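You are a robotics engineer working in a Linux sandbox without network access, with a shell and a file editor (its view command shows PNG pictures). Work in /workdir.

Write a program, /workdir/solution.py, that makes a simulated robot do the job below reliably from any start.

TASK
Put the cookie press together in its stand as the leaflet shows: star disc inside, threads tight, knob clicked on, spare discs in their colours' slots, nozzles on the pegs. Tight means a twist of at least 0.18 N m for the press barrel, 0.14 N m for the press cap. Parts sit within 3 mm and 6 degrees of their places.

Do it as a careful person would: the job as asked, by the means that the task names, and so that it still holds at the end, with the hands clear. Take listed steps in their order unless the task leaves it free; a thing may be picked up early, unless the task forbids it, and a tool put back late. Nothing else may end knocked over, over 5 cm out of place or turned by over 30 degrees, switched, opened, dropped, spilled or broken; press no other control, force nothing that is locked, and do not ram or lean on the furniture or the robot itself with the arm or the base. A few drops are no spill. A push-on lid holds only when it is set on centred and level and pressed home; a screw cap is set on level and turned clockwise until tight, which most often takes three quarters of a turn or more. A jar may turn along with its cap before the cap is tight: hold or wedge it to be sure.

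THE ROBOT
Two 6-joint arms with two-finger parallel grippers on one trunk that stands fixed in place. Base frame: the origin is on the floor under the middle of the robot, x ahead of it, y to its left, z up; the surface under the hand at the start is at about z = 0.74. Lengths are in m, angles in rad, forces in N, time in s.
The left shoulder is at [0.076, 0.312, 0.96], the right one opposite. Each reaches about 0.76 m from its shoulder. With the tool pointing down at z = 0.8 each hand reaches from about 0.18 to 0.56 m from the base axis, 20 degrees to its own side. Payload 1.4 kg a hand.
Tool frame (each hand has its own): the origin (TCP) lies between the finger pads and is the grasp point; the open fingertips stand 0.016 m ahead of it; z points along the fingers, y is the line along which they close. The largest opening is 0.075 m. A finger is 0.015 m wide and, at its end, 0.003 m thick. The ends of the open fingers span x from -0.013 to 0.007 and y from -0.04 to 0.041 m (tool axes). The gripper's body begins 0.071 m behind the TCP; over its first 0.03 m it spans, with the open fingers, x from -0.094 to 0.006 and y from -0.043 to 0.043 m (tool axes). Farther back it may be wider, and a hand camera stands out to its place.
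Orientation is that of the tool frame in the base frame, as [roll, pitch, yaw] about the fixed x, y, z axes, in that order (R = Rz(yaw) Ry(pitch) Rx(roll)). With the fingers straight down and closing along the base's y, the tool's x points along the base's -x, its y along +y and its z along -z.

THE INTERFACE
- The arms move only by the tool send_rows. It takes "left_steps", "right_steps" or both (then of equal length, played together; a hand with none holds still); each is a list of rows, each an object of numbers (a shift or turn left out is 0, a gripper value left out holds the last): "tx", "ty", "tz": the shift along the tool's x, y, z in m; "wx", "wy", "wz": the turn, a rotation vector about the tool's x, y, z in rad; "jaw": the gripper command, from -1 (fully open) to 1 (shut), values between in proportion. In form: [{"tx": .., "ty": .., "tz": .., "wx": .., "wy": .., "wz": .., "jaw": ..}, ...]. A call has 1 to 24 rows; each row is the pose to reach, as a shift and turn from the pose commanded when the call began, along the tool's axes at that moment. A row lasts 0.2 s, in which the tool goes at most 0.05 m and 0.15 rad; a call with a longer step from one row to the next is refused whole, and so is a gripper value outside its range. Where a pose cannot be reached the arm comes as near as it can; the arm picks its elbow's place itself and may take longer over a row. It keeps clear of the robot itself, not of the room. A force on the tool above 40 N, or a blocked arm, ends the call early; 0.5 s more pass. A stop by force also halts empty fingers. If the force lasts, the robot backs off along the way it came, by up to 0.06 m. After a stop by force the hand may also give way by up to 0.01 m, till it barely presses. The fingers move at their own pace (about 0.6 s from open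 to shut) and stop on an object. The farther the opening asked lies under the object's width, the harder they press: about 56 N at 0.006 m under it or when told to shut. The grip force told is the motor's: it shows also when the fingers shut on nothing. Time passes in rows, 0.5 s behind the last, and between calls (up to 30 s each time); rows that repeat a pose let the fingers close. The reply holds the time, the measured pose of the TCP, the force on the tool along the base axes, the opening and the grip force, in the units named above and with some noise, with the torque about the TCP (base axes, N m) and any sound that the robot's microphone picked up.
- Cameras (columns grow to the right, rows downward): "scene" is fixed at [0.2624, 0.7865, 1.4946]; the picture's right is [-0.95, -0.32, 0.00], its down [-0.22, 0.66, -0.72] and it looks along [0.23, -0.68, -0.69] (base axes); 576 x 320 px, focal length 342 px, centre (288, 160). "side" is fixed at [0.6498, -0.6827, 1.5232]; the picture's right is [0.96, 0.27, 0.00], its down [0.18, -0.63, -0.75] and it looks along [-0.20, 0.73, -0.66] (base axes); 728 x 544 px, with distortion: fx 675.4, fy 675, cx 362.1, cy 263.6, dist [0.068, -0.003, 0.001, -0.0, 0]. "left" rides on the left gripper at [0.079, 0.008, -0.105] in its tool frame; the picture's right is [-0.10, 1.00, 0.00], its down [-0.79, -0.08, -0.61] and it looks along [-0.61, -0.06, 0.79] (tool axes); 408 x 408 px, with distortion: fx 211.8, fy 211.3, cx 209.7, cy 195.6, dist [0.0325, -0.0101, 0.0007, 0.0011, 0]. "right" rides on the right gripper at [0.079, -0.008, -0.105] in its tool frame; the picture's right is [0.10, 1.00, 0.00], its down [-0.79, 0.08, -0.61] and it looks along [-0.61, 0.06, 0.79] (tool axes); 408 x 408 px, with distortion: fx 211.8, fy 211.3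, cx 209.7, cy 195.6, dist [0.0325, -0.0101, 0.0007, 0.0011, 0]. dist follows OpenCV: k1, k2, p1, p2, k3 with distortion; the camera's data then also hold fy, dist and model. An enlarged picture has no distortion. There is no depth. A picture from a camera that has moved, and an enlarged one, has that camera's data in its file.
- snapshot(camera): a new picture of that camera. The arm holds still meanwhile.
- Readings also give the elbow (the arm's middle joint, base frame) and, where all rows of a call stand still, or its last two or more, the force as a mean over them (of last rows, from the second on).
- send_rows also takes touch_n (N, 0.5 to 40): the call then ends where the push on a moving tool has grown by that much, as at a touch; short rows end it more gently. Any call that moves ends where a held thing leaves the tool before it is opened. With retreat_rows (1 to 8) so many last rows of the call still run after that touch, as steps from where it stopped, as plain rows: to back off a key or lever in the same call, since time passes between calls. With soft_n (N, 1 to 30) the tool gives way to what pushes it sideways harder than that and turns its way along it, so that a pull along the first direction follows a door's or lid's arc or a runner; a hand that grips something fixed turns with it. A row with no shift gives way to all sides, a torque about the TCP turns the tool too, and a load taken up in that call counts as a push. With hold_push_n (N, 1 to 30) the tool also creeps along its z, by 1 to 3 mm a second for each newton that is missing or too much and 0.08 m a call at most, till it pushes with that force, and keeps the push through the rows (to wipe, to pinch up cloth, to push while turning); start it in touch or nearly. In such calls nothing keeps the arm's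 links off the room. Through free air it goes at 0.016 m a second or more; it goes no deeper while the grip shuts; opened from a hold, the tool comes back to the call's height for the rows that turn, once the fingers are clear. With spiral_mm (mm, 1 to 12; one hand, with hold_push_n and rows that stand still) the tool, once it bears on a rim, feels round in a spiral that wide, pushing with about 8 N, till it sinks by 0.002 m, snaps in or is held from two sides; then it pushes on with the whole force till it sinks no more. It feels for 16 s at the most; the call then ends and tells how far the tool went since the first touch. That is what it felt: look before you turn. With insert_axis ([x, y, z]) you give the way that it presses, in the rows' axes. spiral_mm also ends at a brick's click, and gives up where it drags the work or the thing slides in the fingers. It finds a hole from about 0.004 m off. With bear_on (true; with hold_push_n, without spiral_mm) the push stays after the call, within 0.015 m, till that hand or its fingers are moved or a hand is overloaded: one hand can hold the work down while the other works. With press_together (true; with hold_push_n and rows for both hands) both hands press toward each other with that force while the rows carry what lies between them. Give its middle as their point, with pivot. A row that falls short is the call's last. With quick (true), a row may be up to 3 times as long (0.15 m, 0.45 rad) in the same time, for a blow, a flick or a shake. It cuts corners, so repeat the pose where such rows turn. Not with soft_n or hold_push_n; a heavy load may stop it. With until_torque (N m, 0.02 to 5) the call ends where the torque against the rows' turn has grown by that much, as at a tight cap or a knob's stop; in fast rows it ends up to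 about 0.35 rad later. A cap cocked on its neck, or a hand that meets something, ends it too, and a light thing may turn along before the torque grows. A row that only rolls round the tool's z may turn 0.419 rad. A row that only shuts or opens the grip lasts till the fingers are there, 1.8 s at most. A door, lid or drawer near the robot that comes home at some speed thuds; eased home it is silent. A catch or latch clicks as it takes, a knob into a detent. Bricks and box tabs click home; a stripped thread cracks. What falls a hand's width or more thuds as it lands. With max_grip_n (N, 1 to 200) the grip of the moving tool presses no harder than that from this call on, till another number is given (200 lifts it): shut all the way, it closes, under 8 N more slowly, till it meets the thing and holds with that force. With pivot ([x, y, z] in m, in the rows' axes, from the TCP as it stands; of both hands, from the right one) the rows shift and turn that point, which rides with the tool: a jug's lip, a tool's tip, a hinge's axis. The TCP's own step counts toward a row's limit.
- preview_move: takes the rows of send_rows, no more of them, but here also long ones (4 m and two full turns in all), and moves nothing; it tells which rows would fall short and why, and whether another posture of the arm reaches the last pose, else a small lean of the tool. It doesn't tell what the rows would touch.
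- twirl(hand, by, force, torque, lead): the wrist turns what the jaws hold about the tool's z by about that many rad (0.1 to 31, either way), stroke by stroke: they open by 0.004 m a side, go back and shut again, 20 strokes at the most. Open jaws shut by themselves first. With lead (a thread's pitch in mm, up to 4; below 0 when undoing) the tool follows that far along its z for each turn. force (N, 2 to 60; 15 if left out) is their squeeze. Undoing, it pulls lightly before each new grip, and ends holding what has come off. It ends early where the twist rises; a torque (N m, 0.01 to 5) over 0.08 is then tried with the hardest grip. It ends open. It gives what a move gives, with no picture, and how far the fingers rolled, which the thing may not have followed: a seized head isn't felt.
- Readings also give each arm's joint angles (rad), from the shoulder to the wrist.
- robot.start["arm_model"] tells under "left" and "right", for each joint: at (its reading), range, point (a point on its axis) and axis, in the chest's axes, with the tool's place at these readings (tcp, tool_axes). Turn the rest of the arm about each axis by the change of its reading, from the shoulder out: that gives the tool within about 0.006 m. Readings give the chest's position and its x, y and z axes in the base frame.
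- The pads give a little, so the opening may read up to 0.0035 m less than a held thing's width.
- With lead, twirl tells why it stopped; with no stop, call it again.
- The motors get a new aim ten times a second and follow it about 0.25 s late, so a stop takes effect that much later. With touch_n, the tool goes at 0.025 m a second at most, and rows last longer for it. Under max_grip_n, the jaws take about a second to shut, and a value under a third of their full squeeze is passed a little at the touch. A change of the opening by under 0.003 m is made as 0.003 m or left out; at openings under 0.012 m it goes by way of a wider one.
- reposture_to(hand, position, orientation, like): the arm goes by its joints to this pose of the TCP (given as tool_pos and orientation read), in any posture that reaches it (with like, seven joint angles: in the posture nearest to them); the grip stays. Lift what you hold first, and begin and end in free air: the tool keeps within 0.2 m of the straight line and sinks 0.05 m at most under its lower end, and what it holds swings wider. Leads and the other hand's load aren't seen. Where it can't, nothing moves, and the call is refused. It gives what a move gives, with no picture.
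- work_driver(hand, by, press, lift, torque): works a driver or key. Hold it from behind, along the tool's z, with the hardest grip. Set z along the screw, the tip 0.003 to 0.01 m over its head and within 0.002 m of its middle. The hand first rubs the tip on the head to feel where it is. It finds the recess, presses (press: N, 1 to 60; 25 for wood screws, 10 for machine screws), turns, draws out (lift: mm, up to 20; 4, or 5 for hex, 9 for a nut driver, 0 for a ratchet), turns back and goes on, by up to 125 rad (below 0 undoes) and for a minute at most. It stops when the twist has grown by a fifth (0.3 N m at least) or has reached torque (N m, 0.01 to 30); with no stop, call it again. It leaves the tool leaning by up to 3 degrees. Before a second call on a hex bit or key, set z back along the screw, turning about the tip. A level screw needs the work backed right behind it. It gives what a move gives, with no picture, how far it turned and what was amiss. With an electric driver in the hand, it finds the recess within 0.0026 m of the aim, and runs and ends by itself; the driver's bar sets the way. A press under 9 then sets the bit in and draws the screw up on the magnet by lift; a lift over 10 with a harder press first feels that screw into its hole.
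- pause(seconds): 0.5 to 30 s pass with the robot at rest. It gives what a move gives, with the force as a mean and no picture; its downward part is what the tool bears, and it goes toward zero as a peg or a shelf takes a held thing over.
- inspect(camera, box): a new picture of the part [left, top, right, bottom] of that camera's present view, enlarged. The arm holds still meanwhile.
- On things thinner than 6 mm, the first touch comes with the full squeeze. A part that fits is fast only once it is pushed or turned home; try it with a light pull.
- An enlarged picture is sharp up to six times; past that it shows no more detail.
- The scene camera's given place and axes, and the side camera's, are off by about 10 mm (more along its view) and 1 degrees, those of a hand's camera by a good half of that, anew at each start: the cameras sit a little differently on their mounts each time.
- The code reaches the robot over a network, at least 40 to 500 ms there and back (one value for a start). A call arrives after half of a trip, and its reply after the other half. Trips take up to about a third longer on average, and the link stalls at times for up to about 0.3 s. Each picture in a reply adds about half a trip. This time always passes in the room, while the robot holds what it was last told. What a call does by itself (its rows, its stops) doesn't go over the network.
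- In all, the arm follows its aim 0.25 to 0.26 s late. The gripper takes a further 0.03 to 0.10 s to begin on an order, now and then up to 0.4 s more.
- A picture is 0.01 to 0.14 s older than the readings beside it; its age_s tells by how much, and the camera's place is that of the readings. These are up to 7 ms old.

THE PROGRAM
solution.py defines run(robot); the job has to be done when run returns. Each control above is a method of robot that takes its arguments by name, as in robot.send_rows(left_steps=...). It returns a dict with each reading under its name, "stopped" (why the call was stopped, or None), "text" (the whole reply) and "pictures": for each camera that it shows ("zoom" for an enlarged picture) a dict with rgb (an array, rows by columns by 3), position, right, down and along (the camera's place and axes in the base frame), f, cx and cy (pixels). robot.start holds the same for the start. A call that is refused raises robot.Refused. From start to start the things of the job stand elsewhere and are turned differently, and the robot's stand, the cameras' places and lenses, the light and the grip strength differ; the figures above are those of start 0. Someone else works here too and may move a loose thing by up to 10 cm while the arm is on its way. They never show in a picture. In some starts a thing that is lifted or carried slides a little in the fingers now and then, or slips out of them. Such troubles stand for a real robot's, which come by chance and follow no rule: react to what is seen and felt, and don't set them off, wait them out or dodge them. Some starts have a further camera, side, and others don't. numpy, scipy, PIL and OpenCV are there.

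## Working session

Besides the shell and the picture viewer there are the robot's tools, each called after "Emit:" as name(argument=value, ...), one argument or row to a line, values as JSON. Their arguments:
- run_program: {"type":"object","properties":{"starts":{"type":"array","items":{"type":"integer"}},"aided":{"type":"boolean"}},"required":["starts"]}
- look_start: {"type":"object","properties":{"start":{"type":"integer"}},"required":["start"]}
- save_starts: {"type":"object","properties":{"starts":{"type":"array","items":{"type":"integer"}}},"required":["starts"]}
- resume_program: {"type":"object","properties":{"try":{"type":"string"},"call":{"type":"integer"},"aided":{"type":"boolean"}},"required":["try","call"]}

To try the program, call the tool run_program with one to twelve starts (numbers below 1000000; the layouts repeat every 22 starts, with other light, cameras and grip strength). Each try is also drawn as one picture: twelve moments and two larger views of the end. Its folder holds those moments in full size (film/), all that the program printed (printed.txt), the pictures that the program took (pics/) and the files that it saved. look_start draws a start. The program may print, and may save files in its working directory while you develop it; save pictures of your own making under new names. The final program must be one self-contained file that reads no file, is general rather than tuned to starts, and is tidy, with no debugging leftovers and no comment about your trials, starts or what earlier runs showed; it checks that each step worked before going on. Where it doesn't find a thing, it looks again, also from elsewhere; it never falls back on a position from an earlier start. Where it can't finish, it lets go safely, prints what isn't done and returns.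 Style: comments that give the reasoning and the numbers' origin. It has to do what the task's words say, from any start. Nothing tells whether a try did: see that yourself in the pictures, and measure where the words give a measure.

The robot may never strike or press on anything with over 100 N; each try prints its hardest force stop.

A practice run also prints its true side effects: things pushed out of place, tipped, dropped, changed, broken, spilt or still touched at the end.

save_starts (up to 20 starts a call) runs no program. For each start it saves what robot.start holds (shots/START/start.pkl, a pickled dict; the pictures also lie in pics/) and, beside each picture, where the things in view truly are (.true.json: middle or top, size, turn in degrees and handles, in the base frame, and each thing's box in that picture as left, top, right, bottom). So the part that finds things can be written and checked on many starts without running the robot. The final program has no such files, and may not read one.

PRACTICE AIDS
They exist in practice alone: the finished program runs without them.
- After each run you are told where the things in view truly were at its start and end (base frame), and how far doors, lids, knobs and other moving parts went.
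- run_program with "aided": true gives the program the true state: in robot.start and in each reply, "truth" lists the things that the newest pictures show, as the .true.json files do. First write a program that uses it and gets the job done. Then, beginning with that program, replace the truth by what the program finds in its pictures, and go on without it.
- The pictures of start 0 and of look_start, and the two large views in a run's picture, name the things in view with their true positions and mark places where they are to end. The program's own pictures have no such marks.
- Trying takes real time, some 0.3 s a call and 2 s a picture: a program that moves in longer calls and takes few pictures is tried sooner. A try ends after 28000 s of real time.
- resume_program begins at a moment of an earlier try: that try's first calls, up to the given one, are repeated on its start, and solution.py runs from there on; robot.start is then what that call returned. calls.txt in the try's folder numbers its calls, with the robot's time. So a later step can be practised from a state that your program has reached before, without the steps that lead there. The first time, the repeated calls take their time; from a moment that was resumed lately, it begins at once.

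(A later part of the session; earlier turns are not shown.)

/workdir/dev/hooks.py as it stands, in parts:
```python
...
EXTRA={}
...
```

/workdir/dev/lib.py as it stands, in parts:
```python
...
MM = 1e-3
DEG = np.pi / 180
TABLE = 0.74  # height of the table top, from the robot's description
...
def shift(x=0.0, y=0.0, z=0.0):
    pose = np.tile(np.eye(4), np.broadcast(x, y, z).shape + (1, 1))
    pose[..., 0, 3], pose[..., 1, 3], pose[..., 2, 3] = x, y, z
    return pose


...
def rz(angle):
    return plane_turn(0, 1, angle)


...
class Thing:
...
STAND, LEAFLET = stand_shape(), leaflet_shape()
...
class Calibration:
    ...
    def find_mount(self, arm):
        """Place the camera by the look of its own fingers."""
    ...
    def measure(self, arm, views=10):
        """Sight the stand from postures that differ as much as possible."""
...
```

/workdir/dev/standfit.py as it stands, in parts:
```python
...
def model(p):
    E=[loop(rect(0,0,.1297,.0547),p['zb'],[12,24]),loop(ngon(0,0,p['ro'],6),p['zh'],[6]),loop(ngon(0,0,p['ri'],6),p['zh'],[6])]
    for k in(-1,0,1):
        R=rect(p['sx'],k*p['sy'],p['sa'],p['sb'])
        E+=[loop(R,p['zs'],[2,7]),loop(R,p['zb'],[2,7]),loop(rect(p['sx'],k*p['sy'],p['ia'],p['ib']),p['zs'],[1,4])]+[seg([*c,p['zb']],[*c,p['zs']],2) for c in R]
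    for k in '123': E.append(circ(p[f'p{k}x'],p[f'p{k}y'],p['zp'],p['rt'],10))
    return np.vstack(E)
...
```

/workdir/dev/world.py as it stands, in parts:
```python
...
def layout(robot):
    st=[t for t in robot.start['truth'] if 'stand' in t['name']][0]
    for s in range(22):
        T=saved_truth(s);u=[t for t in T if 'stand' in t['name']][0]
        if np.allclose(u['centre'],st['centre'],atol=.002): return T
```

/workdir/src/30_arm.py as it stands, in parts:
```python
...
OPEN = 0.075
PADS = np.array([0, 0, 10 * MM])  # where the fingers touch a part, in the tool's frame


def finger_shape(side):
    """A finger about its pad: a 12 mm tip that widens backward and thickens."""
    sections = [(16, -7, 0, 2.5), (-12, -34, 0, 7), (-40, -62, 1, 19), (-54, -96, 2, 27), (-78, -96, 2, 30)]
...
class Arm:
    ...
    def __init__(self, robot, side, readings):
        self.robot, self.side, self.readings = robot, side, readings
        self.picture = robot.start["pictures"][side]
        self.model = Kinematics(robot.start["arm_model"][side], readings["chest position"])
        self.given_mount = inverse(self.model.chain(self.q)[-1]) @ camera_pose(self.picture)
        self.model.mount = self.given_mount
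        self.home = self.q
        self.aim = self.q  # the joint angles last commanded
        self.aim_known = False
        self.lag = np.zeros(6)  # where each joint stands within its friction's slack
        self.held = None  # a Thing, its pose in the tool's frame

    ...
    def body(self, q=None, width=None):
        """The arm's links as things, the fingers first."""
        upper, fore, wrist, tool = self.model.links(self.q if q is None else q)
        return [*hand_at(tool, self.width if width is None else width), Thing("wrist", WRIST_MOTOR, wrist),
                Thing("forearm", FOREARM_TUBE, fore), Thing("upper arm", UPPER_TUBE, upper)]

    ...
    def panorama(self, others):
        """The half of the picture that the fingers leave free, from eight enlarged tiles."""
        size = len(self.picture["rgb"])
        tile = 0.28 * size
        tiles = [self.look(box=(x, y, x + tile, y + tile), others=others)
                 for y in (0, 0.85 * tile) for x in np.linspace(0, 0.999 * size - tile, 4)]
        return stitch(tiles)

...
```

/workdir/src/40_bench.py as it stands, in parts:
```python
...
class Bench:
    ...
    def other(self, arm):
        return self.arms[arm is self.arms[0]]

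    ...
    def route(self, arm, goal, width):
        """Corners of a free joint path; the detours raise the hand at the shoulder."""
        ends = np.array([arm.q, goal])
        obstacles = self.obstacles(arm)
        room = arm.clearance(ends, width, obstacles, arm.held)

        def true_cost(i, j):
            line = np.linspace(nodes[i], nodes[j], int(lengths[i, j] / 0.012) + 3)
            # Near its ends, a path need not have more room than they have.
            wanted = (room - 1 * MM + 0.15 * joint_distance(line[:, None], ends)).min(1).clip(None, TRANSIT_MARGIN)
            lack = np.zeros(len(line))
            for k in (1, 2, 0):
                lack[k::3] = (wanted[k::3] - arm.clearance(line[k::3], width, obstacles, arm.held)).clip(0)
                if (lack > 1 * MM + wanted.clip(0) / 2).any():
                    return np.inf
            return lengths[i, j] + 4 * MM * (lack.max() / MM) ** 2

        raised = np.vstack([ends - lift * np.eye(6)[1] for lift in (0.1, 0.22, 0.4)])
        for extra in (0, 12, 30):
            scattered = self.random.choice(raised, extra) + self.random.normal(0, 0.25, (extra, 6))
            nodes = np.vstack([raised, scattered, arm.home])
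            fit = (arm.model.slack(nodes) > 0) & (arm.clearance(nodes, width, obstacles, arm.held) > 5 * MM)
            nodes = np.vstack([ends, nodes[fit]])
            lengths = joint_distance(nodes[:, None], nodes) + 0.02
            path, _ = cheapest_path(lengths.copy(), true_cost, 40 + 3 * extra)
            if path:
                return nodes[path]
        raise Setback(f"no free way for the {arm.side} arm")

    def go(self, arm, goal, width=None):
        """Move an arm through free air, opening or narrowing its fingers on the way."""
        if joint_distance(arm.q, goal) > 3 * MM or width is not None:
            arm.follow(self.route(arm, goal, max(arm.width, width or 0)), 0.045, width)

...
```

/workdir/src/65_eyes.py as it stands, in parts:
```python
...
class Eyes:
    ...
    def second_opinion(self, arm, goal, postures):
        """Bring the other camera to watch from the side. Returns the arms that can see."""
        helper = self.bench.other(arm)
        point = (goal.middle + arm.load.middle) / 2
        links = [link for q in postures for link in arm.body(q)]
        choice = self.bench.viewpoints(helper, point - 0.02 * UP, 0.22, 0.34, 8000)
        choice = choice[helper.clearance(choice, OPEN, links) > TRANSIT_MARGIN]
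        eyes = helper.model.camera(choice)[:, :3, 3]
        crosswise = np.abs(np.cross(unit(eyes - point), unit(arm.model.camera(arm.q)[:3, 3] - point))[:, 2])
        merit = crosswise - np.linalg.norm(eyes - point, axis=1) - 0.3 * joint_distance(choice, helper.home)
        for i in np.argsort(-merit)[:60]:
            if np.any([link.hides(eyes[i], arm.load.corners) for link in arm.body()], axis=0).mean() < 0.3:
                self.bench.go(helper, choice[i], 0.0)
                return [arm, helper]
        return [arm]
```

```bash
cd /workdir; for f in hooks world util pt build lg vw m1 m5 m6 t21 t22 t12; do echo "#### $f"; cat dev/$f.py; done
```

```text
#### hooks
import pickle, time, traceback
np.set_printoptions(precision=1,suppress=True,linewidth=200)
class _Rec:
    def __init__(s,r):
        s.r=r;s.start=r.start;s.Refused=r.Refused;s.log=[];s.views=[];s.n=0;s.t=r.start.get('t',0);s.truth=r.start.get('truth');s.simreal=0
    def __getattr__(s,name):
        def f(**k):
            s.n+=1;t=time.time();o=getattr(s.r,name)(**k);s.simreal+=time.time()-t;s.t=o.get('t',s.t)
            if o.get('truth'): s.truth=o['truth']
            s.log.append((s.n,name,k,{a:b for a,b in o.items() if a!='pictures'}))
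            if name!='inspect':
                ex=[l for l in o['text'].split('\n') if not l.startswith(('t:','left_','right_','chest','left joints allow','right joints allow'))]
                if ex: note('   <<',name,' | '.join(ex))
            return o
        return f
_R=None;_F=None;_T0=time.time()
def tr(*words):
    al={'red disc':'heart','blue disc':'flower','green disc':'bar disc'};words=[al.get(w,'nozzle' if 'nozzle' in w else w) for w in words]
    return ' | '.join(f"{w} {t['centre']} y{t['yaw']:.0f} t{t['tilt']}" for w in words for t in _R.truth or [] if w in t['name'])
def fresh(arm,*words):
    if not _R.truth: return ''
    arm.look(box=(0,0,400,400));return tr(*words)
def note(*a,thing=None,views=1):
    if thing is not None:
        for v in _R.views[-views:]: v.setdefault('things',[]).append((thing.name,thing.pose.copy()))
    print(f'[{_R.n} {_R.t:.0f}s]',*[round(float(x),4) if isinstance(x,(float,np.floating)) else ' '.join(str(x).split()) if isinstance(x,np.ndarray) else x for x in a],file=_F,flush=True)
_look=Arm.look;_pan=Arm.panorama
def _look2(self,*a,**k):
    v=_look(self,*a,**k)
    return v if 'box' in k else _keep(self,v)
Arm.panorama=lambda self,*a:_keep(self,_pan(self,*a))
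def _keep(self,v):
    _R.views.append(dict(n=_R.n,side=self.side,q=self.q,width=self.width,pose=v.pose,mount=self.model.mount.copy(),rgb=cv2.imencode('.png',v.rgb)[1],f=v.focal,c=v.centre+.5,tag=globals().get('TAG'),errors=self.model.errors.copy(),base=self.model.base.copy(),truth=_R.log[-1][3].get('truth'),held=(self.held.name,self.held.pose.copy()) if self.held else None,readings={a:b for a,b in self.readings.items() if a.startswith(('left_','right_','chest'))}))
    return v
Arm.look=_look2
def wrap(f):
    def g(robot):
        global _R,_F
        _R=_Rec(robot);_F=open('log.txt','w')
        try: f(_R)
        except Exception:
            note(traceback.format_exc());print(traceback.format_exc()[-600:])
        finally:
            note('real',round(time.time()-_T0),'in calls',round(_R.simreal))
            pickle.dump(dict(log=_R.log,views=_R.views,start=robot.start,extra=globals().get('EXTRA')),open('log.pkl','wb'))
    return g
exec(open('/workdir/dev/world.py').read())
EXTRA={}
def _shapes(): return {k:v for k,v in globals().items() if isinstance(v,Shape)}
def checkpoint(job,label):
    b=job.bench;b.arms[0].call('pause',seconds=.5);S={id(v):k for k,v in _shapes().items()}
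    enc=lambda t:(t.name,S.get(id(t.shape)) or [s.corners for s in t.shape.solids],t.pose.copy())
    EXTRA.setdefault('cp',{})[_R.n]=dict(label=label,things=[enc(t) for t in b.things.values()],readings={k:v for k,v in b.arms[0].readings.items() if k!='pictures'},done=list(getattr(job,'done',[])),
        arms=[dict(errors=a.model.errors.copy(),mount=a.model.mount,base=a.model.base,held=a.held and enc(a.held),sight=list(job.calibration.sightings[a]),d={k:np.copy(getattr(a,k)) for k in('aim','lag')},known=a.aim_known) for a in b.arms])
    note('CHECKPOINT',label)
def restore(robot,folder,n):
    L=pickle.load(open(f'/workdir/runs/{folder}/log.pkl','rb'));c=L['extra']['cp'][n];robot.start=L['extra'].get('start',L['start']);EXTRA['start']=robot.start;job=Job(robot);b=job.bench;robot.n=n
    dec=lambda e:Thing(e[0],_shapes()[e[1]] if isinstance(e[1],str) else Shape([Solid(c/MM) for c in e[1]]),e[2])
    b.things.clear();b.things.update({e[0]:dec(e) for e in c['things']});b.arms[0].readings.update(c['readings']);job.done=c['done']
    for a,s in zip(b.arms,c['arms']):
        a.model.set_errors(s['errors']);a.model.mount=s['mount'];a.model.base=s.get('base',a.model.base);a.held=s['held'] and dec(s['held']);job.calibration.sightings[a]=s['sight'];a.__dict__.update(s['d']);a.aim_known=s['known']
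    return job
#### world
"""truth -> things (development only); exec'd with the library in scope"""
import sys;sys.path.insert(0,'/workdir/dev')
from summ import truth as saved_truth
import json as _json,glob as _glob,os as _os
NAMES={'six-sided press ring':'ring','star disc':'star disc','heart disc':'red disc','flower disc':'blue disc','bar disc':'green disc','press plunger':'plunger','press barrel':'barrel','press cap':'cap','press knob':'knob'}
def true_things(T):
    out={};nz=list(NOZZLES)
    for t in T:
        n=t['name']
        if 'stand' in n: out['stand']=Thing('stand',STAND,shift(*t['centre'][:2],TABLE)@rz(t['yaw']*DEG))
        elif 'board' in n: n=n.replace('drying ','');out[n]=Thing(n,SLOTTED_BOARD if 'slot' in n else PLAIN_BOARD,shift(*t['centre'][:2],TABLE)@rz(t['yaw']*DEG))
        elif 'towel' in n: out['towel']=Thing('towel',Shape([prism(np.array([(-156,-89),(-131,-28),(-3,55),(110,60),(119,-80)]),0,55)]),shift(*t['centre'][:2],TABLE))
        elif 'nozzle' in n or n in NAMES:
            n=nz.pop(0) if 'nozzle' in n else NAMES[n];s=KINDS[n].shape
            out[n]=Thing(n,s,shift(*t['centre'])@rz(t['yaw']*DEG)@rx(t['tilt']*DEG)@shift(*-s.middle))
    return out
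def show(n):
    if isinstance(n,Hold):
        g=n.grip;return f"{n.arm.side[0].upper()}{g.width*1000:.0f}/{180-np.degrees(np.arctan2(g.tool[0,2],g.tool[2,2]))%360:.0f}"
    return f"({n.middle[0]:.2f},{n.middle[1]:.2f},t{np.degrees(np.arccos(n.axis[2].clip(-1,1))):.0f})"
def layout(robot):
    st=[t for t in robot.start['truth'] if 'stand' in t['name']][0]
    for s in range(22):
        T=saved_truth(s);u=[t for t in T if 'stand' in t['name']][0]
        if np.allclose(u['centre'],st['centre'],atol=.002): return T
#### util
import sys,os,glob,json,pickle,time
sys.path.insert(0,'/workdir/dev')
os.system('python3 /workdir/dev/build.py')
import lib
from lib import *
from mont import mont
from summ import truth
np.set_printoptions(precision=3,suppress=True,linewidth=200)
def picture(f):
    c={k:(np.array(v) if isinstance(v,list) else v) for k,v in json.load(open(f[:-4]+'.json')).items()}
    im=cv2.imread(f)[...,::-1]
    if 'dist' in c:
        K=np.array([[c['f'],0,c['cx']-.5],[0,c.get('fy',c['f']),c['cy']-.5],[0,0,1]]);K2=K.copy();K2[1,1]=c['f']
        m=cv2.initUndistortRectifyMap(K,c['dist'].astype(float),None,K2,im.shape[1::-1],cv2.CV_32FC1);im=cv2.remap(im,*m,cv2.INTER_CUBIC,borderMode=cv2.BORDER_REPLICATE)
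    c['rgb']=im;return c
def draw(v,things,k=2,others=(),gamma=.8,crop=None):
    im=cv2.resize((255*(v.rgb[...,::-1]/255.)**gamma).astype(np.uint8),None,fx=k,fy=k,interpolation=cv2.INTER_CUBIC)
    for t in things:
        for u in Trace(v,t,[o for o in others if o is not t]).pixels: cv2.circle(im,tuple(np.round(((u+.5)*k-.5)*16).astype(int)),int(8*k),(255,0,255),-1,cv2.LINE_AA,4)
    if crop is not None:
        u=(v.project(things[0].middle)*k).astype(int);r=int(crop*v.scale(things[0].middle)*k);im=cv2.getRectSubPix(im,(2*r,2*r),(float(u[0]),float(u[1])))
    return im
def rundir(n): return glob.glob(f'/workdir/runs/{int(n[0]):03d}_start{n[1]}' if isinstance(n,tuple) else f'/workdir/runs/{int(n):03d}_*')[0]
class Fake:
    class Refused(Exception): pass
    def __init__(s,start): s.start=start
class Run:
    def __init__(s,n):
        s.dir=rundir(n);s.__dict__.update(pickle.load(open(s.dir+'/log.pkl','rb')));s.no=int(s.dir.split('start')[-1].split('_')[0])
        s.start=(s.extra or {}).get('start',s.start);s.readings=dict(s.start);s.arms={h:Arm(Fake(s.start),h,s.readings) for h in('left','right')};s.byn={v['n']:v for v in s.views}
    def view(s,r,own=True):
        if not isinstance(r,dict): r=s.byn[r]
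        a=s.arms[r['side']];s.readings.update(r['readings'])
        if own: a.model.set_errors(r['errors']);a.model.mount=r['mount'];a.model.base=r.get('base',a.model.base)
        v=View(dict(rgb=cv2.imdecode(r['rgb'],1),f=r['f'],cx=r['c'][0],cy=r['c'][1]),a.model.camera(a.q),[*a.body()[:2],a.palm_front()]);v.rec=r;v.arm=a;return v
def offline(folder,n):
    """the job as it stood at a checkpoint"""
    src=open('/workdir/dev/hooks.py').read();ns=vars(lib);ns['pickle']=pickle;exec(src[src.index("exec(open"):],ns)
    return ns['restore'](Fake(None),folder,n)
#### pt
from util import *
SH={'ring':'RING','disc':'DISC','nozzle':'NOZZLE','barrel':'BARREL','plunger':'PLUNGER','cap':'CAP','knob':'KNOB'}
def true_thing(t,off=(0,0,0)):
    k=t['name'].split()[-1]
    if k=='stand': return Thing('stand',STAND,shift(*off)@shift(*t['centre'][:2],TABLE)@rz(t['yaw']*DEG))
    if k not in SH: return None
    s=getattr(lib,SH[k])
    R=rz(t['yaw']*DEG)@rx(t['tilt']*DEG)
    return Thing(t['name'],s,shift(*off)@shift(*t['centre'])@R@shift(*-s.middle))
def hough(v,th,rs,zs,side=None):
    gx,gy,g=v.slopes;a=np.linspace(0,2*np.pi,120,endpoint=False)
    e=carry(inverse(th.pose),v.eye)
    if side: a=np.arctan2(e[1],e[0])+np.linspace(-1.1,1.1,60)+(np.pi if side<0 else 0)
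    R,Z,A=np.meshgrid(rs,zs,a);P=np.stack([R*np.cos(A),R*np.sin(A),Z],-1).reshape(-1,3)*MM;Tn=np.stack([-np.sin(A),np.cos(A),0*A],-1).reshape(-1,3)
    u=v.project(carry(th.pose,P));t=unit(v.project(carry(th.pose,P+1e-5*Tn))-u)
    u=u.astype(np.float32).reshape(len(zs),-1,2);t=t.reshape(len(zs),-1,2)
    X,Y=(cv2.remap(k,u[...,0],u[...,1],1) for k in(gx,gy))
    s=(np.abs(X*t[...,1]-Y*t[...,0])-np.abs(X*t[...,0]+Y*t[...,1])).clip(0)**.6
    return s.reshape(R.shape).mean(2)
def grid(im,r0,z1,k):
    im=im.copy()
    for r in range(int(r0),int(r0+im.shape[1]/k)+1):
        x=int((r-r0)*k);cv2.line(im,(x,0),(x,im.shape[0] if r%5==0 else 6),(110,110,110),1)
        if r%5==0: cv2.putText(im,str(r),(x+2,20),0,.45,(255,255,255))
    for z in range(int(z1-im.shape[0]/k),int(z1)+1):
        y=int((z1-z)*k);cv2.line(im,(0,y),(im.shape[1] if z%5==0 else 6,y),(110,110,110),1)
        if z%5==0: cv2.putText(im,str(z),(8,y-2),0,.45,(255,255,255))
    return im
def hmap(vs,ths,r0,r1,z0,z1,side=None,k=16):
    rs=np.arange(r0,r1,.125)+.0625;zs=np.arange(z1,z0,-.125)-.0625
    H=[hough(v,t,rs,zs,side) for v,t in zip(vs,ths)];H=[(h/h.max())**1.5*255 for h in H]
    im=np.dstack([H[0],H[-1],H[0]]).astype(np.uint8)
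    return grid(cv2.resize(im,None,fx=k/8,fy=k/8),r0,z1,k)
def section(v,th,r,z0,z1,k=16):
    e=carry(inverse(th.pose),v.eye);s=unit(np.cross(UP,e));R,Z=np.meshgrid(np.arange(-r,r,1/k),np.arange(z1,z0,-1/k))
    u=v.project(carry(th.pose,((R[...,None]*s+Z[...,None]*UP)*MM).reshape(-1,3))).reshape(*R.shape,2).astype(np.float32)
    im=cv2.remap(v.rgb[...,::-1].copy(),u[...,0],u[...,1],cv2.INTER_CUBIC).astype(float);m=np.median(im,(0,1));im=(128+(im-m)*2.5).clip(0,255).astype(np.uint8)
    return grid(im,-r,z1,k)
def fitted(r,n,T,fr=None):
    v=r.view(n);t=[t for t in T if t.get('centre')==v.rec['tag'][1]][0];th=true_thing(t,(-.015,-.006,0))
    m=match([v],th,spread(5,.7,.5,6) if fr is None else fr);m=match([v],m.thing,spread(2,.3,.5,2),search=False)
    print(n,t['name'],round(m.score,2),m.count,step_between(th.pose,m.thing.pose)/spread(1,1,1,1));return v,m.thing
def recal(r):
    b=Bench(Fake(r.start));b.things['stand']=Thing('stand',STAND,r.extra['stand'].copy());c=Calibration(b)
    for a in b.arms:
        rec=[v for v in r.views if v['side']==a.side][-1];a.model.mount=rec['mount'];c.sightings[a]=r.extra['sight'][a.side]
    return b,c
def pans(r):
    out=[]
    for rec in r.views:
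        if rec['tag']=='pan':
            last=[v for v in r.views if v['side']==rec['side']][-1];a=r.arms[rec['side']];a.model.mount=last['mount'];a.model.set_errors(r.extra['errors'][a.side] if 'errors' in r.extra else last['errors'])
            out.append(r.view(rec,False))
    return out
def to_mine(r):
    st=true_thing([t for t in r.extra['T'] if 'stand' in t['name']][0]);return r.extra['stand']@inverse(st.pose)
def closeups(r,word):
    out=[]
    for t in r.extra['T']:
        vs=[r.view(rec) for rec in r.views if isinstance(rec['tag'],tuple) and rec['tag'][1]==t.get('centre') and word in t['name']]
        if not vs: continue
        ths=[true_thing({**t,'yaw':y}) for y in (range(0,360,20) if 5<t['tilt']<175 and 'disc' not in t['name'] else [t['yaw']])]
        m=max((match(vs,th.at(to_mine(r)@th.pose),spread(4,1.5,1.5,7)) for th in ths),key=lambda m:m.score)
        ms=[match([v],m.thing,spread(1.5,1,.5,1)) for v in vs];print(r.no,t['name'],t['tilt'],round(m.score,2),[round(float(m.score),2) for m in ms],(m.thing.middle-carry(to_mine(r),t['centre']))*1000,(ms[0].thing.middle-ms[1].thing.middle)*1000)
        out.append((vs,[m.thing for m in ms]))
    return out
def bundle(make,P,data,rounds=4,freedom=spread(3,3,1,1),prior=2.):
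    """data: list of [view, pose, others]"""
    keys=list(P);P0=dict(P)
    for it in range(rounds):
        S=make(**P);Ss=[make(**{**P,k:P[k]+.002}) for k in keys];N=np.eye(len(keys))/prior**2;g=np.array([P0[k]-P[k] for k in keys])/prior**2;sc=[]
        for d in data:
            v,pose,others=d;m=match([v],Thing('x',S,pose),freedom,others,search=it==0);d[1]=pose=m.thing.pose;sc.append(m.score)
            if m.count<10: continue
            e=carry(inverse(pose),v.eye);p=S.outline(e)[0];ps=[s.outline(e)[0] for s in Ss]
            if any(len(x)!=len(p) for x in ps): continue
            t=Trace(v,m.thing,others);sh=v.shows(carry(pose,p),[m.thing,*others]);b=np.hypot(.6,.25e-3*t.scale)
            A=np.stack([dot(v.project(carry(pose,x[sh]))-t.pixels,t.across)/.002 for x in ps],1)/b;B=np.einsum('ni,nij->nj',t.across,t.rates)*freedom/b
            o=t.offsets((4 if it<2 else 2.5)*max(1,b))/b;f=np.isfinite(o);A,B,o=A[f],B[f],o[f];w=.25/(1+(o/(3 if it<2 else 1.5))**2)**2
            Bi=np.linalg.inv(B.T*w@B+np.eye(6));C=A.T*w@B;N+=A.T*w@A-C@Bi@C.T;g+=A.T@(w*o)-C@Bi@(B.T@(w*o))
        st=np.linalg.solve(N,g);P={k:P[k]+s for k,s in zip(keys,st)};print(it,round(np.mean(sc),3),end=' ')
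    print({k:f'{P[k]:.2f}~{s:.2f}' for k,s in zip(keys,np.sqrt(np.diag(np.linalg.inv(N))))});return P
def regpans(r):
    b,c=recal(r)
    for a in b.arms: a.model.set_errors(r.extra['errors'][a.side])
    recs=[x for x in r.views if x['tag']=='pan'];V=pans(r)
    for rec,v in zip(recs,V):
        a=b.arms[rec['side']=='right'];a.readings.update(rec['readings']);st=b.things['stand']
        f=match([v],st,about(v.eye-st.middle)*spread(3,3,.9,.9));f=match([v],f.thing,spread(3,3,2,1))
        if f.score>.45 and f.count>150: c.add(a,v,f)
    c.fit();st=b.things['stand']
    for rec,v in zip(recs,V):
        v.pose=b.arms[rec['side']=='right'].model.camera(rec['q']);f=match([v],st,about(v.eye-st.middle)*spread(.7,.7,.2,.2))
        if f.score>.45: v.pose=st.pose@inverse(f.thing.pose)@v.pose
    r.extra['stand']=st.pose
    return V,b
#### build
"""build.py [final | <devmain file>]: concatenate src into solution.py"""
import glob,sys
src=''.join(open(f).read() for f in sorted(glob.glob('/workdir/src/*.py')))
open('/workdir/dev/lib.py','w').write(src+'\n\ndef note(*a,**k): pass\n')
if len(sys.argv)>1:
    if sys.argv[1]=='final':
        out=''.join(l for l in src.splitlines(True) if not l.strip().startswith('note(')).rstrip()+'\n'
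    else:
        out=src+'\n'+open('/workdir/dev/hooks.py').read()+'\n'+open(sys.argv[1]).read()+'\nrun=wrap(run)\n'
    open('/workdir/solution.py','w').write(out)
#### lg
"""lg.py run start [from [to]]: the log, creeps condensed"""
import sys,re,glob,numpy as np
f=glob.glob(f'/workdir/runs/{int(sys.argv[1]):03d}_start{sys.argv[2]}')[:1] or glob.glob(f'/workdir/runs/{int(sys.argv[1]):03d}_*');a=int(sys.argv[3]) if len(sys.argv)>3 else 0;b=int(sys.argv[4]) if len(sys.argv)>4 else 1e9
cur=[];n=0
def flush():
    if cur: A=np.array(cur);o=np.linalg.norm(A[:,1:4],axis=1);print(f'      creep x{len(A)} {A[0,0]:.0f}->{A[-1,0]:.1f} aside max {o[1:].max(initial=0):.1f} end {o[-1]:.1f} held {np.linalg.norm(A[-1,4:]):.1f}');cur.clear()
for l in open(f[0]+'/log.txt'):
    m=re.match(r'\[(\d+) \d+s\] *(.*)',l);last=n
    if m: n=int(m[1])
    if not a<=n<=b: continue
    if m and m[2].startswith('creep'):
        if n==last: flush()
        cur.append([float(x) for x in re.findall(r'-?\d+\.?\d*',m[2])])
    else: flush();print(re.sub(r'(\.\d\d\d)\d+',r'\1',l.rstrip())[:230])
flush()
#### vw
"""vw.py run n1 n2 ...: recorded views with the fitted things"""
from util import *
r=Run(eval(sys.argv[1]));ims=[]
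for n in sys.argv[2:]:
    rec=r.byn[int(n.rstrip('r'))];v=r.view(rec)
    ths=[Thing(a,KINDS[a].shape if a in KINDS else {'stand':STAND,'plain board':PLAIN_BOARD,'slotted board':SLOTTED_BOARD}[a],p) for a,p in rec.get('things',[]) if not n.endswith('r')]
    im=draw(v,ths,2);cv2.putText(im,n,(5,30),0,1,(255,255,255),2);ims.append(im)
c=min(len(ims),3 if len(ims)<10 else 4);W=1500//max(c,2);ims=[cv2.resize(i,(W,W),interpolation=cv2.INTER_AREA) for i in ims];ims+=[ims[0]*0]*(-len(ims)%c)
cv2.imwrite('/workdir/dev/m.png',np.vstack([np.hstack(ims[i:i+c]) for i in range(0,len(ims),c)]))
#### m1
def run(robot):
    global TAG
    T=layout(robot);EXTRA['T']=T
    st=[t for t in T if 'stand' in t['name']][0]
    b=Bench(robot);b.things['stand']=Thing('stand',STAND,shift(*st['centre'][:2],TABLE)@rz(st['yaw']*DEG))
    c=Calibration(b)
    def pan(a,x,y,z,pitch,yaw,tag):
        global TAG
        sg=1 if a.side=='left' else -1
        q=a.model.solve(shift(x,sg*y,z)@rz(sg*yaw*DEG)@ry(-pitch*DEG)@rz(np.pi/2)@rx(np.pi)@inverse(a.model.mount))
        b.go(a,q,0.);TAG=tag;a.panorama(b.other(a).body())
    for a in b.arms:
        TAG='mount';c.find_mount(a)
        sg=1 if a.side=='left' else -1
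        a.home=a.model.solve(shift(.19,sg*.44,1.14)@rz(-sg*15*DEG)@ry(-60*DEG)@rz(np.pi/2)@rx(np.pi)@inverse(a.model.mount));b.go(a,a.home,0.)
    for a in b.arms:
        pan(a,.19,.12,1.14,57,0,'first')
        TAG='cal';c.measure(a,8);b.park(a)
    for a in b.arms:
        pan(a,.19,.12,1.14,55,12,'pan');pan(a,.19,.44,1.14,60,-15,'pan');b.park(a)
    EXTRA['sight']={a.side:c.sightings[a] for a in b.arms};EXTRA['stand']=b.things['stand'].pose
    EXTRA['errors']={a.side:a.model.errors for a in b.arms}
#### m5
def tr(*words):
    return ' | '.join(f"{w} {t['centre']} y{t['yaw']} t{t['tilt']}" for w in words for t in _R.truth if w in t['name'])
def sweep(job,thing,width,height,depth,arms,most=100,leans=(-90,90)):
    b=job.bench;best=None;angles=np.arange(0,-720,-10)
    for a in arms:
        for g in side_grips(width,height,depth,0,leans):
            q,c=stances(a,thing.pose@rz(angles[:36]*DEG)@g.tool,OPEN,[*b.around(),TRUNK]);q=np.vstack([q,q]);c=np.r_[c,c]
            for i in range(36):
                for n in range(3,most//10+1):
                    if np.abs(np.diff(q[i:i+n+1],axis=0)).max()>.6: break
                    sc=c[i:i+n+1].max()+6/n+np.abs(np.diff(q[i:i+n+1,:3],axis=0)).sum()/n*2
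                    if np.isfinite(sc) and (best is None or sc<best[0]): best=(sc,Hold(a,g),angles[i],n*10)
    note('sweep',best[0],show(best[1]),best[2:]);return best[1:]
def screw(job,name,width,height,depth,leans,arms,strip=False):
    b=job.bench;h=job.hands;t=b.things[name]
    hold,a0,span=sweep(job,t,width,height,depth,arms,120,leans);a=hold.arm;b.park(b.other(a))
    b.go(a,a.model.solve(t.pose@rz(a0*DEG)@hold.grip.tool@STANDOFF),.075)
    for k in range(900//span+1):
        f=h.spot(a,t,spread(3,2,2,.1));t=t.at(shift(*f.thing.middle-t.middle)@t.pose)
        if f.score<.4: raise Setback('lost')
        path=lambda x:a.model.solve(t.pose@rz((a0-x)*DEG)@hold.grip.tool)
        tool=t.pose@rz(a0*DEG)@hold.grip.tool;a.creep(tool,PADS,tool[:3,2],8*MM);a.grip(30);tq=[];ms=[];tight=False
        for x in range(0,span-4,8):
            Q=path(np.linspace(x,x+8,3));lead=(np.diff(Q,axis=0)/(.1*DEG)).clip(-1,1)*FRICTION
            a.send(Q[1:]+lead+a.strain(Q[-1],2,PADS));tq.append(a.reading('torque')[2]);ms.append(np.linalg.norm(a.miss(a.model.tool(Q[-1]),PADS)))
            if tq[-1]>.38: tight=True;break
        a.look(box=(0,0,400,400));note('tq',np.array(tq)*10,'off',np.array(ms)/MM);note(tr(name,'ring','stand'))
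        if tight:
            a.relax();checkpoint(job,'tight '+name);b.things[name]=t;a.release(.075);a.glide(rotate(a.tool,STANDOFF[:3,3]),PADS);return
        a.release(.075);a.follow(np.vstack([a.q,path(np.linspace(span,0,6)[1:])]),.04)
    raise Setback('not tight')
def press(a,tool,point,most,name,rise=1.5):
    push=0;tool=shift(*-a.miss(tool,point)[:2])@tool;left=-a.miss(tool,point)[2]
    for _ in range(60):
        q,q2=(a.model.solve(shift(z=left-d)@tool) for d in (0,.003))
        r=a.send(a.paced(np.array([a.aim,q2+((q2-q)/(.05*DEG)).clip(-1,1)*FRICTION+a.strain(q2,push,point)]),.01))
        gained,left=left+a.miss(tool,point)[2],-a.miss(tool,point)[2]
        a.look(box=(0,0,400,400));note('push',push,'at',-a.miss(tool,point)/MM,step_between(tool,a.tool)[3:]/DEG,'F',a.reading('wrist_force'),tr(name,'barrel'))
        if gained<.001 or name=='knob': push+=rise
        elif gained>.006: push=max(0,push-1)
        if push>most or 'click' in r['text'] or left<.002 and name!='knob': break
    a.send(a.paced(np.array([a.aim,a.q]),.01))
def put(job,name,within):
    b=job.bench;h=job.hands;seat=SEATS[name];target=job.seat(name);checkpoint(job,name)
    arm=job.bring(target);tool,point=h.line_up(arm,target,seat.entry,seat.guides)
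    left=arm.creep(shift(z=-6*MM)@tool,point,-UP,3*MM,2*MM)-6*MM;note('left',left);h.check_load(arm);note(tr(name,'barrel','stand'));checkpoint(job,'stalled')
    if left>within: press(arm,tool,point,30 if name=='knob' else 12,name,3 if name=='knob' else 1.5)
    h.check_load(arm);note(tr(name,'barrel','stand'));arm.relax()
    b.things[name]=target.at(shift(z=arm.load.middle[2]-target.middle[2])@target.pose);h.let_go(arm)

def watch(job,arm,point,postures):
    b=job.bench;helper=b.other(arm);Q=b.viewpoints(helper,point,.2,.32,8000)
    links=[l for q in postures for l in arm.body(q)]
    Q=Q[helper.clearance(Q,OPEN,links)>TRANSIT_MARGIN]
    eyes=helper.model.camera(Q)[:,:3,3];own=unit(arm.model.camera(arm.q)[:3,3]-point);e=unit(eyes-point)
    merit=np.abs(np.cross(e,own)[:,2])+.3*helper.model.slack(Q).clip(0,.3)-np.linalg.norm(eyes-point,axis=1)
    probe=point+np.c_[polygon(.025,8),np.zeros(8)]
    for i in np.argsort(-merit)[:60]:
        if not any(l.hides(eyes[i],probe).any() for l in links): b.go(helper,Q[i]);note('watch',e[i],own,len(Q));return
    raise Setback('no view')
def register(job,arm,point):
    st=job.bench.things['stand'];arm.model.set_errors(arm.model.errors)
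    f=job.hands.spot(arm,st,about(point-st.middle)*spread(2.5,2,.4,.6),.09,point[None])
    if f.score>.4: arm.model.base=st.pose@inverse(f.thing.pose)@arm.model.base
def stereo(job,thing,freedom,points=None):
    b=job.bench;V=[a.look(thing.corners if points is None else points,.006,others=b.other(a).body()) for a in b.arms]
    oth=[*b.around(thing.name),*[a.load for a in b.arms if a.held and a.held.name!=thing.name]]
    f=match(V,thing,freedom,oth);_R.views[-2].setdefault('things',[]).append((thing.name,f.thing.pose))
    note('stereo',thing.name,f.score,f.count,step_between(thing.pose,f.thing.pose)/spread(1,1,1,1),thing=f.thing);return f.thing
def align(job,a,target,entry,guides):
    b=job.bench;st=b.things['stand']
    for k in range(4):
        for x in b.arms: register(job,x,st.middle)
        goal=target
        for g in guides:
            t=stereo(job,b.things[g],spread(1,1,1,.1));mouth=np.r_[target.pose[:2,3],target.pose[2,3]+entry]
            goal=target.at(shift(*(carry(t.pose@inverse(b.things[g].pose),mouth)-mouth))@target.pose)
        t=stereo(job,a.load,spread(2,2,2,.1));a.held=t.at(inverse(a.tool)@t.pose)
        tilt=swing(a.load.axis,UP);note('tilt',tilt/DEG,'off',(goal.pose[:3,3]-a.load.pose[:3,3])/MM,tr(target.name,'barrel'))
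        P=nudge(a.load.pose,np.r_[goal.pose[:3,3]-a.load.pose[:3,3],tilt]);tool=P@inverse(a.held.pose);point=a.held.pose[:3,3]
        if np.linalg.norm(tilt)>1.2*DEG and k<2: b.go(a,a.model.solve(shift(z=entry+.015)@tool))
        elif np.linalg.norm(a.miss(tool,point)[:2])<.6*MM and k: break
        a.creep(shift(z=entry+2*MM)@tool,point,-UP,8*MM,.6*MM)
    return tool,point
def run(robot):
    job=restore(robot,'028_start2',471);b=job.bench;target=job.seat('plunger');h=job.hands;a=b.arms[1]
    for x in b.arms: register(job,x,b.things['stand'].middle)
    P=nudge(a.load.pose,np.r_[target.pose[:3,3]-a.load.pose[:3,3],swing(a.load.axis,UP)]);tool=P@inverse(a.held.pose);point=a.held.pose[:3,3]
    press(a,tool,point,4,'plunger',2)
    left=-a.miss(tool,point)[2]
    for push in (4,8):
      for rad in (2,4):
        ang=np.arange(24)*np.pi/4;sw=np.c_[np.cos(ang),np.sin(ang)]*rad*MM*np.sin(np.linspace(.2,np.pi,24))[:,None]
        Q=a.model.solve(shift(*sw.T,left)@tool);a.send(Q+a.strain(Q[-1],push,point))
        a.look(box=(0,0,400,400));note('wiggle',push,rad,'at',-a.miss(tool,point)/MM,step_between(tool,a.tool)[3:]/DEG,'F',a.reading('wrist_force'),tr('plunger','barrel'))
        if left+a.miss(tool,point)[2]>.005: break
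      if left+a.miss(tool,point)[2]>.005: break
    press(a,tool,point,30,'plunger',2)
    checkpoint(job,'plunger down')
#### m6
def run(robot):
    job=restore(robot,'028_start2',471);b=job.bench;goal=job.seat('plunger');h=job.hands;a=b.arms[1]
    job.eyes.register(a,goal.middle)
    tool=displaced(a.load,KINDS['plunger'].offset(a.load,goal)).pose@inverse(a.held.pose);point=a.held.pose[:3,3]
    h.press(a,tool,point,32,3*MM);note(fresh(a,'plunger','barrel'));b.things['plunger']=goal;h.let_go(a);note(fresh(a,'plunger','barrel'))
    checkpoint(job,'cap');job.insert('cap');checkpoint(job,'screw cap')
    s=SEATS['cap'];h.screw(b.things['cap'],s.wrench,s.twist);b.things['cap']=job.seat('cap');checkpoint(job,'knob')
    job.insert('knob')
    for a in b.arms: b.park(a)
#### t21
from pt import *
np.set_printoptions(precision=2,suppress=True,linewidth=220)
for key in [(16,3),(16,5),(16,7),(16,13)][:int(sys.argv[1])]:
    r=Run(key);V=pans(r);M=to_mine(r);T=r.extra['T'];known=[Thing('stand',STAND,r.extra['stand'])]
    def go(name,shape,rests,pitch,fr,area=REACH,n=6):
        t0=time.time();C=scan(V,name,shape,rests,pitch,known,area);t1=time.time()
        ms=[match(V,c,fr,known) for c in C[:n]];ms=[match(V,m.thing,fr*.5,known,False) for m in ms];m=max(ms,key=lambda m:m.score)
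        d=[(np.linalg.norm((carry(M,t['centre'])-m.thing.middle)[:3]),t['name'],t.get('tilt')) for t in T]
        print(key,name,len(rests),'%.1f %.1f s'%(t1-t0,time.time()-t1),np.array([m.score for m in ms]),'%.1f'%(min(d)[0]*1000),min(d)[1:],round(angle_between(m.thing.axis,UP)/DEG),m.count)
        return m
    known.append(go('leaflet',LEAFLET,[rz(a*DEG) for a in range(-15,16,3)],8*MM,spread(8,.1,.1,2),((.6,.85),(-.2,.35))).thing);print(known[-1].middle)
    for k in range(2): known.append(go('board',PLAIN_BOARD,rests_of(PLAIN_BOARD,(0,),4,8*MM),8*MM,spread(8,.3,.1,4)).thing)
    for n,k in KINDS.items():
        if n in('red disc','green disc','blue disc'): continue
        for tilts in k.rests:
            m=go(n,k.shape,rests_of(k.shape,tilts,k.sides,4*MM),4*MM,spread(3,3,6,6))
            if m.score>.6: known.append(m.thing);break
#### t22
from pt import *
np.set_printoptions(precision=2,suppress=True,linewidth=220)
for key in [(16,3),(16,5),(16,7),(16,13)]:
    r=Run(key);T=r.extra['T'];b,c=recal(r)
    for a in b.arms: a.model.set_errors(r.extra['errors'][a.side])
    recs=[x for x in r.views if x['tag']=='pan'];V=pans(r)
    def report(tag):
        st=b.things['stand'];M=st.pose@inverse(true_thing([t for t in T if 'stand' in t['name']][0]).pose);out=[]
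        for t in T:
            th=true_thing(t) if t.get('tilt',9)<2 and 'stand' not in t['name'] else None
            if th:
                th=th.at(M@th.pose);m=match(V,th,spread(4,4,2,4));s=[match([v],m.thing,spread(1,1,1,1)) for v in V]
                out.append('%s %.2f/%.2f %.0f'%(t['name'].split()[-1],m.score,sum(x.score*x.count for x in s)/sum(x.count for x in s),np.linalg.norm(m.thing.middle-th.middle)*1000))
        print(key,tag,' | '.join(out))
    report('raw ')
    for rec,v in zip(recs,V):
        a=b.arms[rec['side']=='right'];a.readings.update(rec['readings']);st=b.things['stand']
        f=match([v],st,about(v.eye-st.middle)*spread(3,3,.9,.9));f=match([v],f.thing,spread(3,3,2,1))
        print('   ',round(f.score,2),f.count,(f.thing.middle-st.middle)*1000)
        if f.score>.45 and f.count>150: c.add(a,v,f)
    c.fit()
    for rec,v in zip(recs,V): v.pose=b.arms[rec['side']=='right'].model.camera(rec['q'])
    report('fit ')
    for v in V:
        st=b.things['stand'];f=match([v],st,about(v.eye-st.middle)*spread(.7,.7,.2,.2))
        if f.score>.45: v.pose=st.pose@inverse(f.thing.pose)@v.pose
    report('reg ')
#### t12
from pt import *
exec(open('world.py').read())
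def _show(n):
    if isinstance(n,Hold):
        g=n.grip;return f"{n.arm.side[0].upper()}{g.width*1000:.0f}/{180-np.degrees(np.arctan2(g.tool[0,2],g.tool[2,2]))%360:.0f}"
    return f"({n.middle[0]:.2f},{n.middle[1]:.2f},t{np.degrees(np.arccos(n.axis[2].clip(-1,1))):.0f})"
if __name__=='__main__':
  for s in map(int,sys.argv[1:]):
    b=Bench(Fake(pickle.load(open(f'../shots/{s}/start.pkl','rb'))));b.things=true_things(truth(s));p=Planner(b);o=[];t0=time.time()
    for name,seat in SEATS.items():
        goal=b.things[name].at(b.things['stand'].pose@seat.pose)
        path,cost=p.plan(b.things[name],goal.at(shift(z=.025)@goal.pose) if name=='star disc' else goal)
        o.append(f"{name[:3]} {cost:.1f} "+'>'.join(map(show,path[:-1])));b.things[name]=goal
    print(s,f'{time.time()-t0:.0f}s',' | '.join(o))
```

View /workdir/start0/pics/000_side.png

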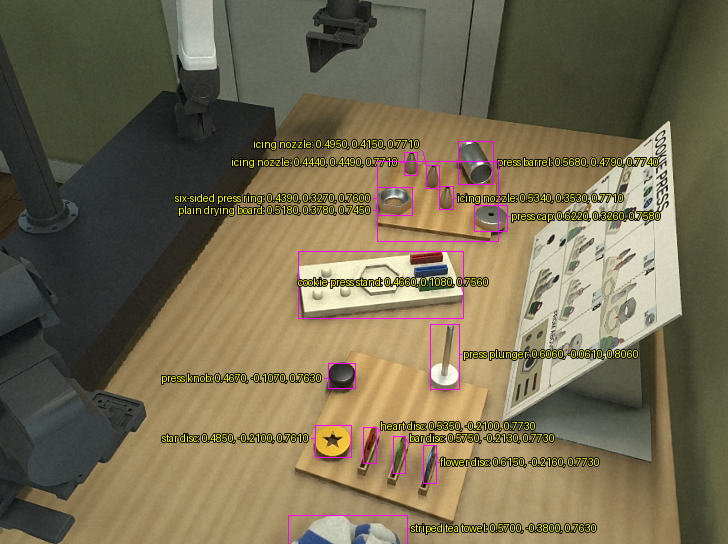

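```bash
cd /workdir; python3 dev/summ.py 0 4 | cut -c1-900; cat dev/summ.py; df -h /workdir | tail -1; du -sh runs; free -g | head -2
```

```text
0 False bar(57,-21,y86) stand(47,11,y25) flower(62,-22) heart(54,-21) nz(44,45) nz(53,35) nz(50,42) board(52,38,y-86) barrel(57,48,y-144,t90) cap(62,33) knob(47,-11) plunger(61,-6) ring(44,33) star(48,-21) striped tea towel(57,-38)
1 False bar(56,-26,y94) stand(59,6,y-94) flower(60,-26) heart(53,-26) nz(47,40) nz(46,34) nz(53,39) board(54,36,y-85) barrel(60,38,y36,t90) cap(57,28) knob(45,-13) plunger(56,-16) ring(47,27) slotted drying board(54,-20) star(48,-27) striped tea towel(57,-43)
2 False bar(54,-27,y82) stand(44,5,y15) flower(58,-28) heart(50,-26) nz(48,37) nz(58,34) nz(52,40) board(54,35,y-97) barrel(62,41,y163,t90) cap(58,27) knob(61,-30) plunger(62,-15) ring(47,30) slotted drying board(53,-21) star(45,-26) striped tea towel(57,-43)
3 False bar(56,-23,y94) stand(50,12,y-27) flower(60,-22) heart(52,-23) nz(68,38,t106) nz(55,45) nz(44,44) board(51,41,y-100) barrel(61,45,y-130,t90) cap(57,29,t17) knob(52,-11) plunger(34,-9,t99) ring(48,36) slotted drying board(54,-17) star(47,-24) striped tea towel(57,-38)
import json,glob,pickle,sys
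def truth(s):
    T={}
    for f in sorted(glob.glob(f'/workdir/shots/{s}/pics/*.true.json')):
        for t in json.load(open(f))['things']:
            k=(t['name'],tuple(t.get('centre',t.get('top',[]))))
            T[k]=t
    return list(T.values())
if __name__=='__main__':
  for s in range(int(sys.argv[1]),int(sys.argv[2])):
    d=pickle.load(open(f'shots/{s}/start.pkl','rb'))
    T=truth(s)
    o=[]
    for t in sorted(T,key=lambda t:t['name']):
        n=t['name'].replace('press ','').replace('cookie ','').replace('six-sided ','').replace('icing nozzle','nz').replace(' disc','').replace('plain drying ','')
        c=t.get('centre')
        o.append(f"{n}({c[0]*100:.0f},{c[1]*100:.0f}"+(f",y{t['yaw']:.0f}" if n in('stand','barrel','bar','board') else '')+(f",t{t['tilt']:.0f}" if t.get('tilt',0) and n not in ('bar','heart','flower') else '')+")")
    print(s,'side' in d,' '.join(o))
/dev/vda        252G  2.2G   79G   3% /
617M	runs
               total        used        free      shared  buff/cache   available
Mem:               3           0           3           0           0           3
```

```bash
cd /workdir; python3 - <<'E'
import re
p='src/30_arm.py';s=open(p).read()
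s=s.replace("""PADS = np.array([0, 0, 10 * MM])  # where the fingers touch a part, in the tool's frame
""","""PADS = np.array([0, 0, 10 * MM])  # where the fingers touch a part, in the tool's frame
# Postures that hold a camera 0.4 m over the table's near edge, looking ahead and down.
# At the outer one an arm is out of the other's way.
INNER_LOOKOUT, OUTER_LOOKOUT = np.radians([(34, 0, 84, 81, 102, 50), (-29, -5, 88, 80, 75, -36)])
""")
s=s.replace("        self.home = self.q\n","")
open(p,'w').write(s)
for p in ('src/40_bench.py','src/65_eyes.py'):
    s=open(p).read().replace('arm.home','OUTER_LOOKOUT').replace('helper.home','OUTER_LOOKOUT');open(p,'w').write(s)
E
cat > dev/m1.py <<'E'
def run(robot):
    global TAG
    T=layout(robot);EXTRA['T']=T
    st=[t for t in T if 'stand' in t['name']][0]
    b=Bench(robot);b.things['stand']=Thing('stand',STAND,shift(*st['centre'][:2],TABLE)@rz(st['yaw']*DEG))
    c=Calibration(b)
    def pan(a,q,tag):
        global TAG
        b.go(a,q);TAG=tag;a.panorama(b.other(a).body())
    for a in b.arms:
        TAG='mount';c.find_mount(a);b.go(a,OUTER_LOOKOUT,0.)
    for a in b.arms:
        pan(a,INNER_LOOKOUT,'first')
        TAG='cal';c.measure(a,8)
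        pan(a,INNER_LOOKOUT,'pan');pan(a,OUTER_LOOKOUT,'pan')
    EXTRA['sight']={a.side:c.sightings[a] for a in b.arms};EXTRA['stand']=b.things['stand'].pose
    EXTRA['errors']={a.side:a.model.errors for a in b.arms}
E
python3 dev/build.py dev/m1.py
```

```text
(no output)
```

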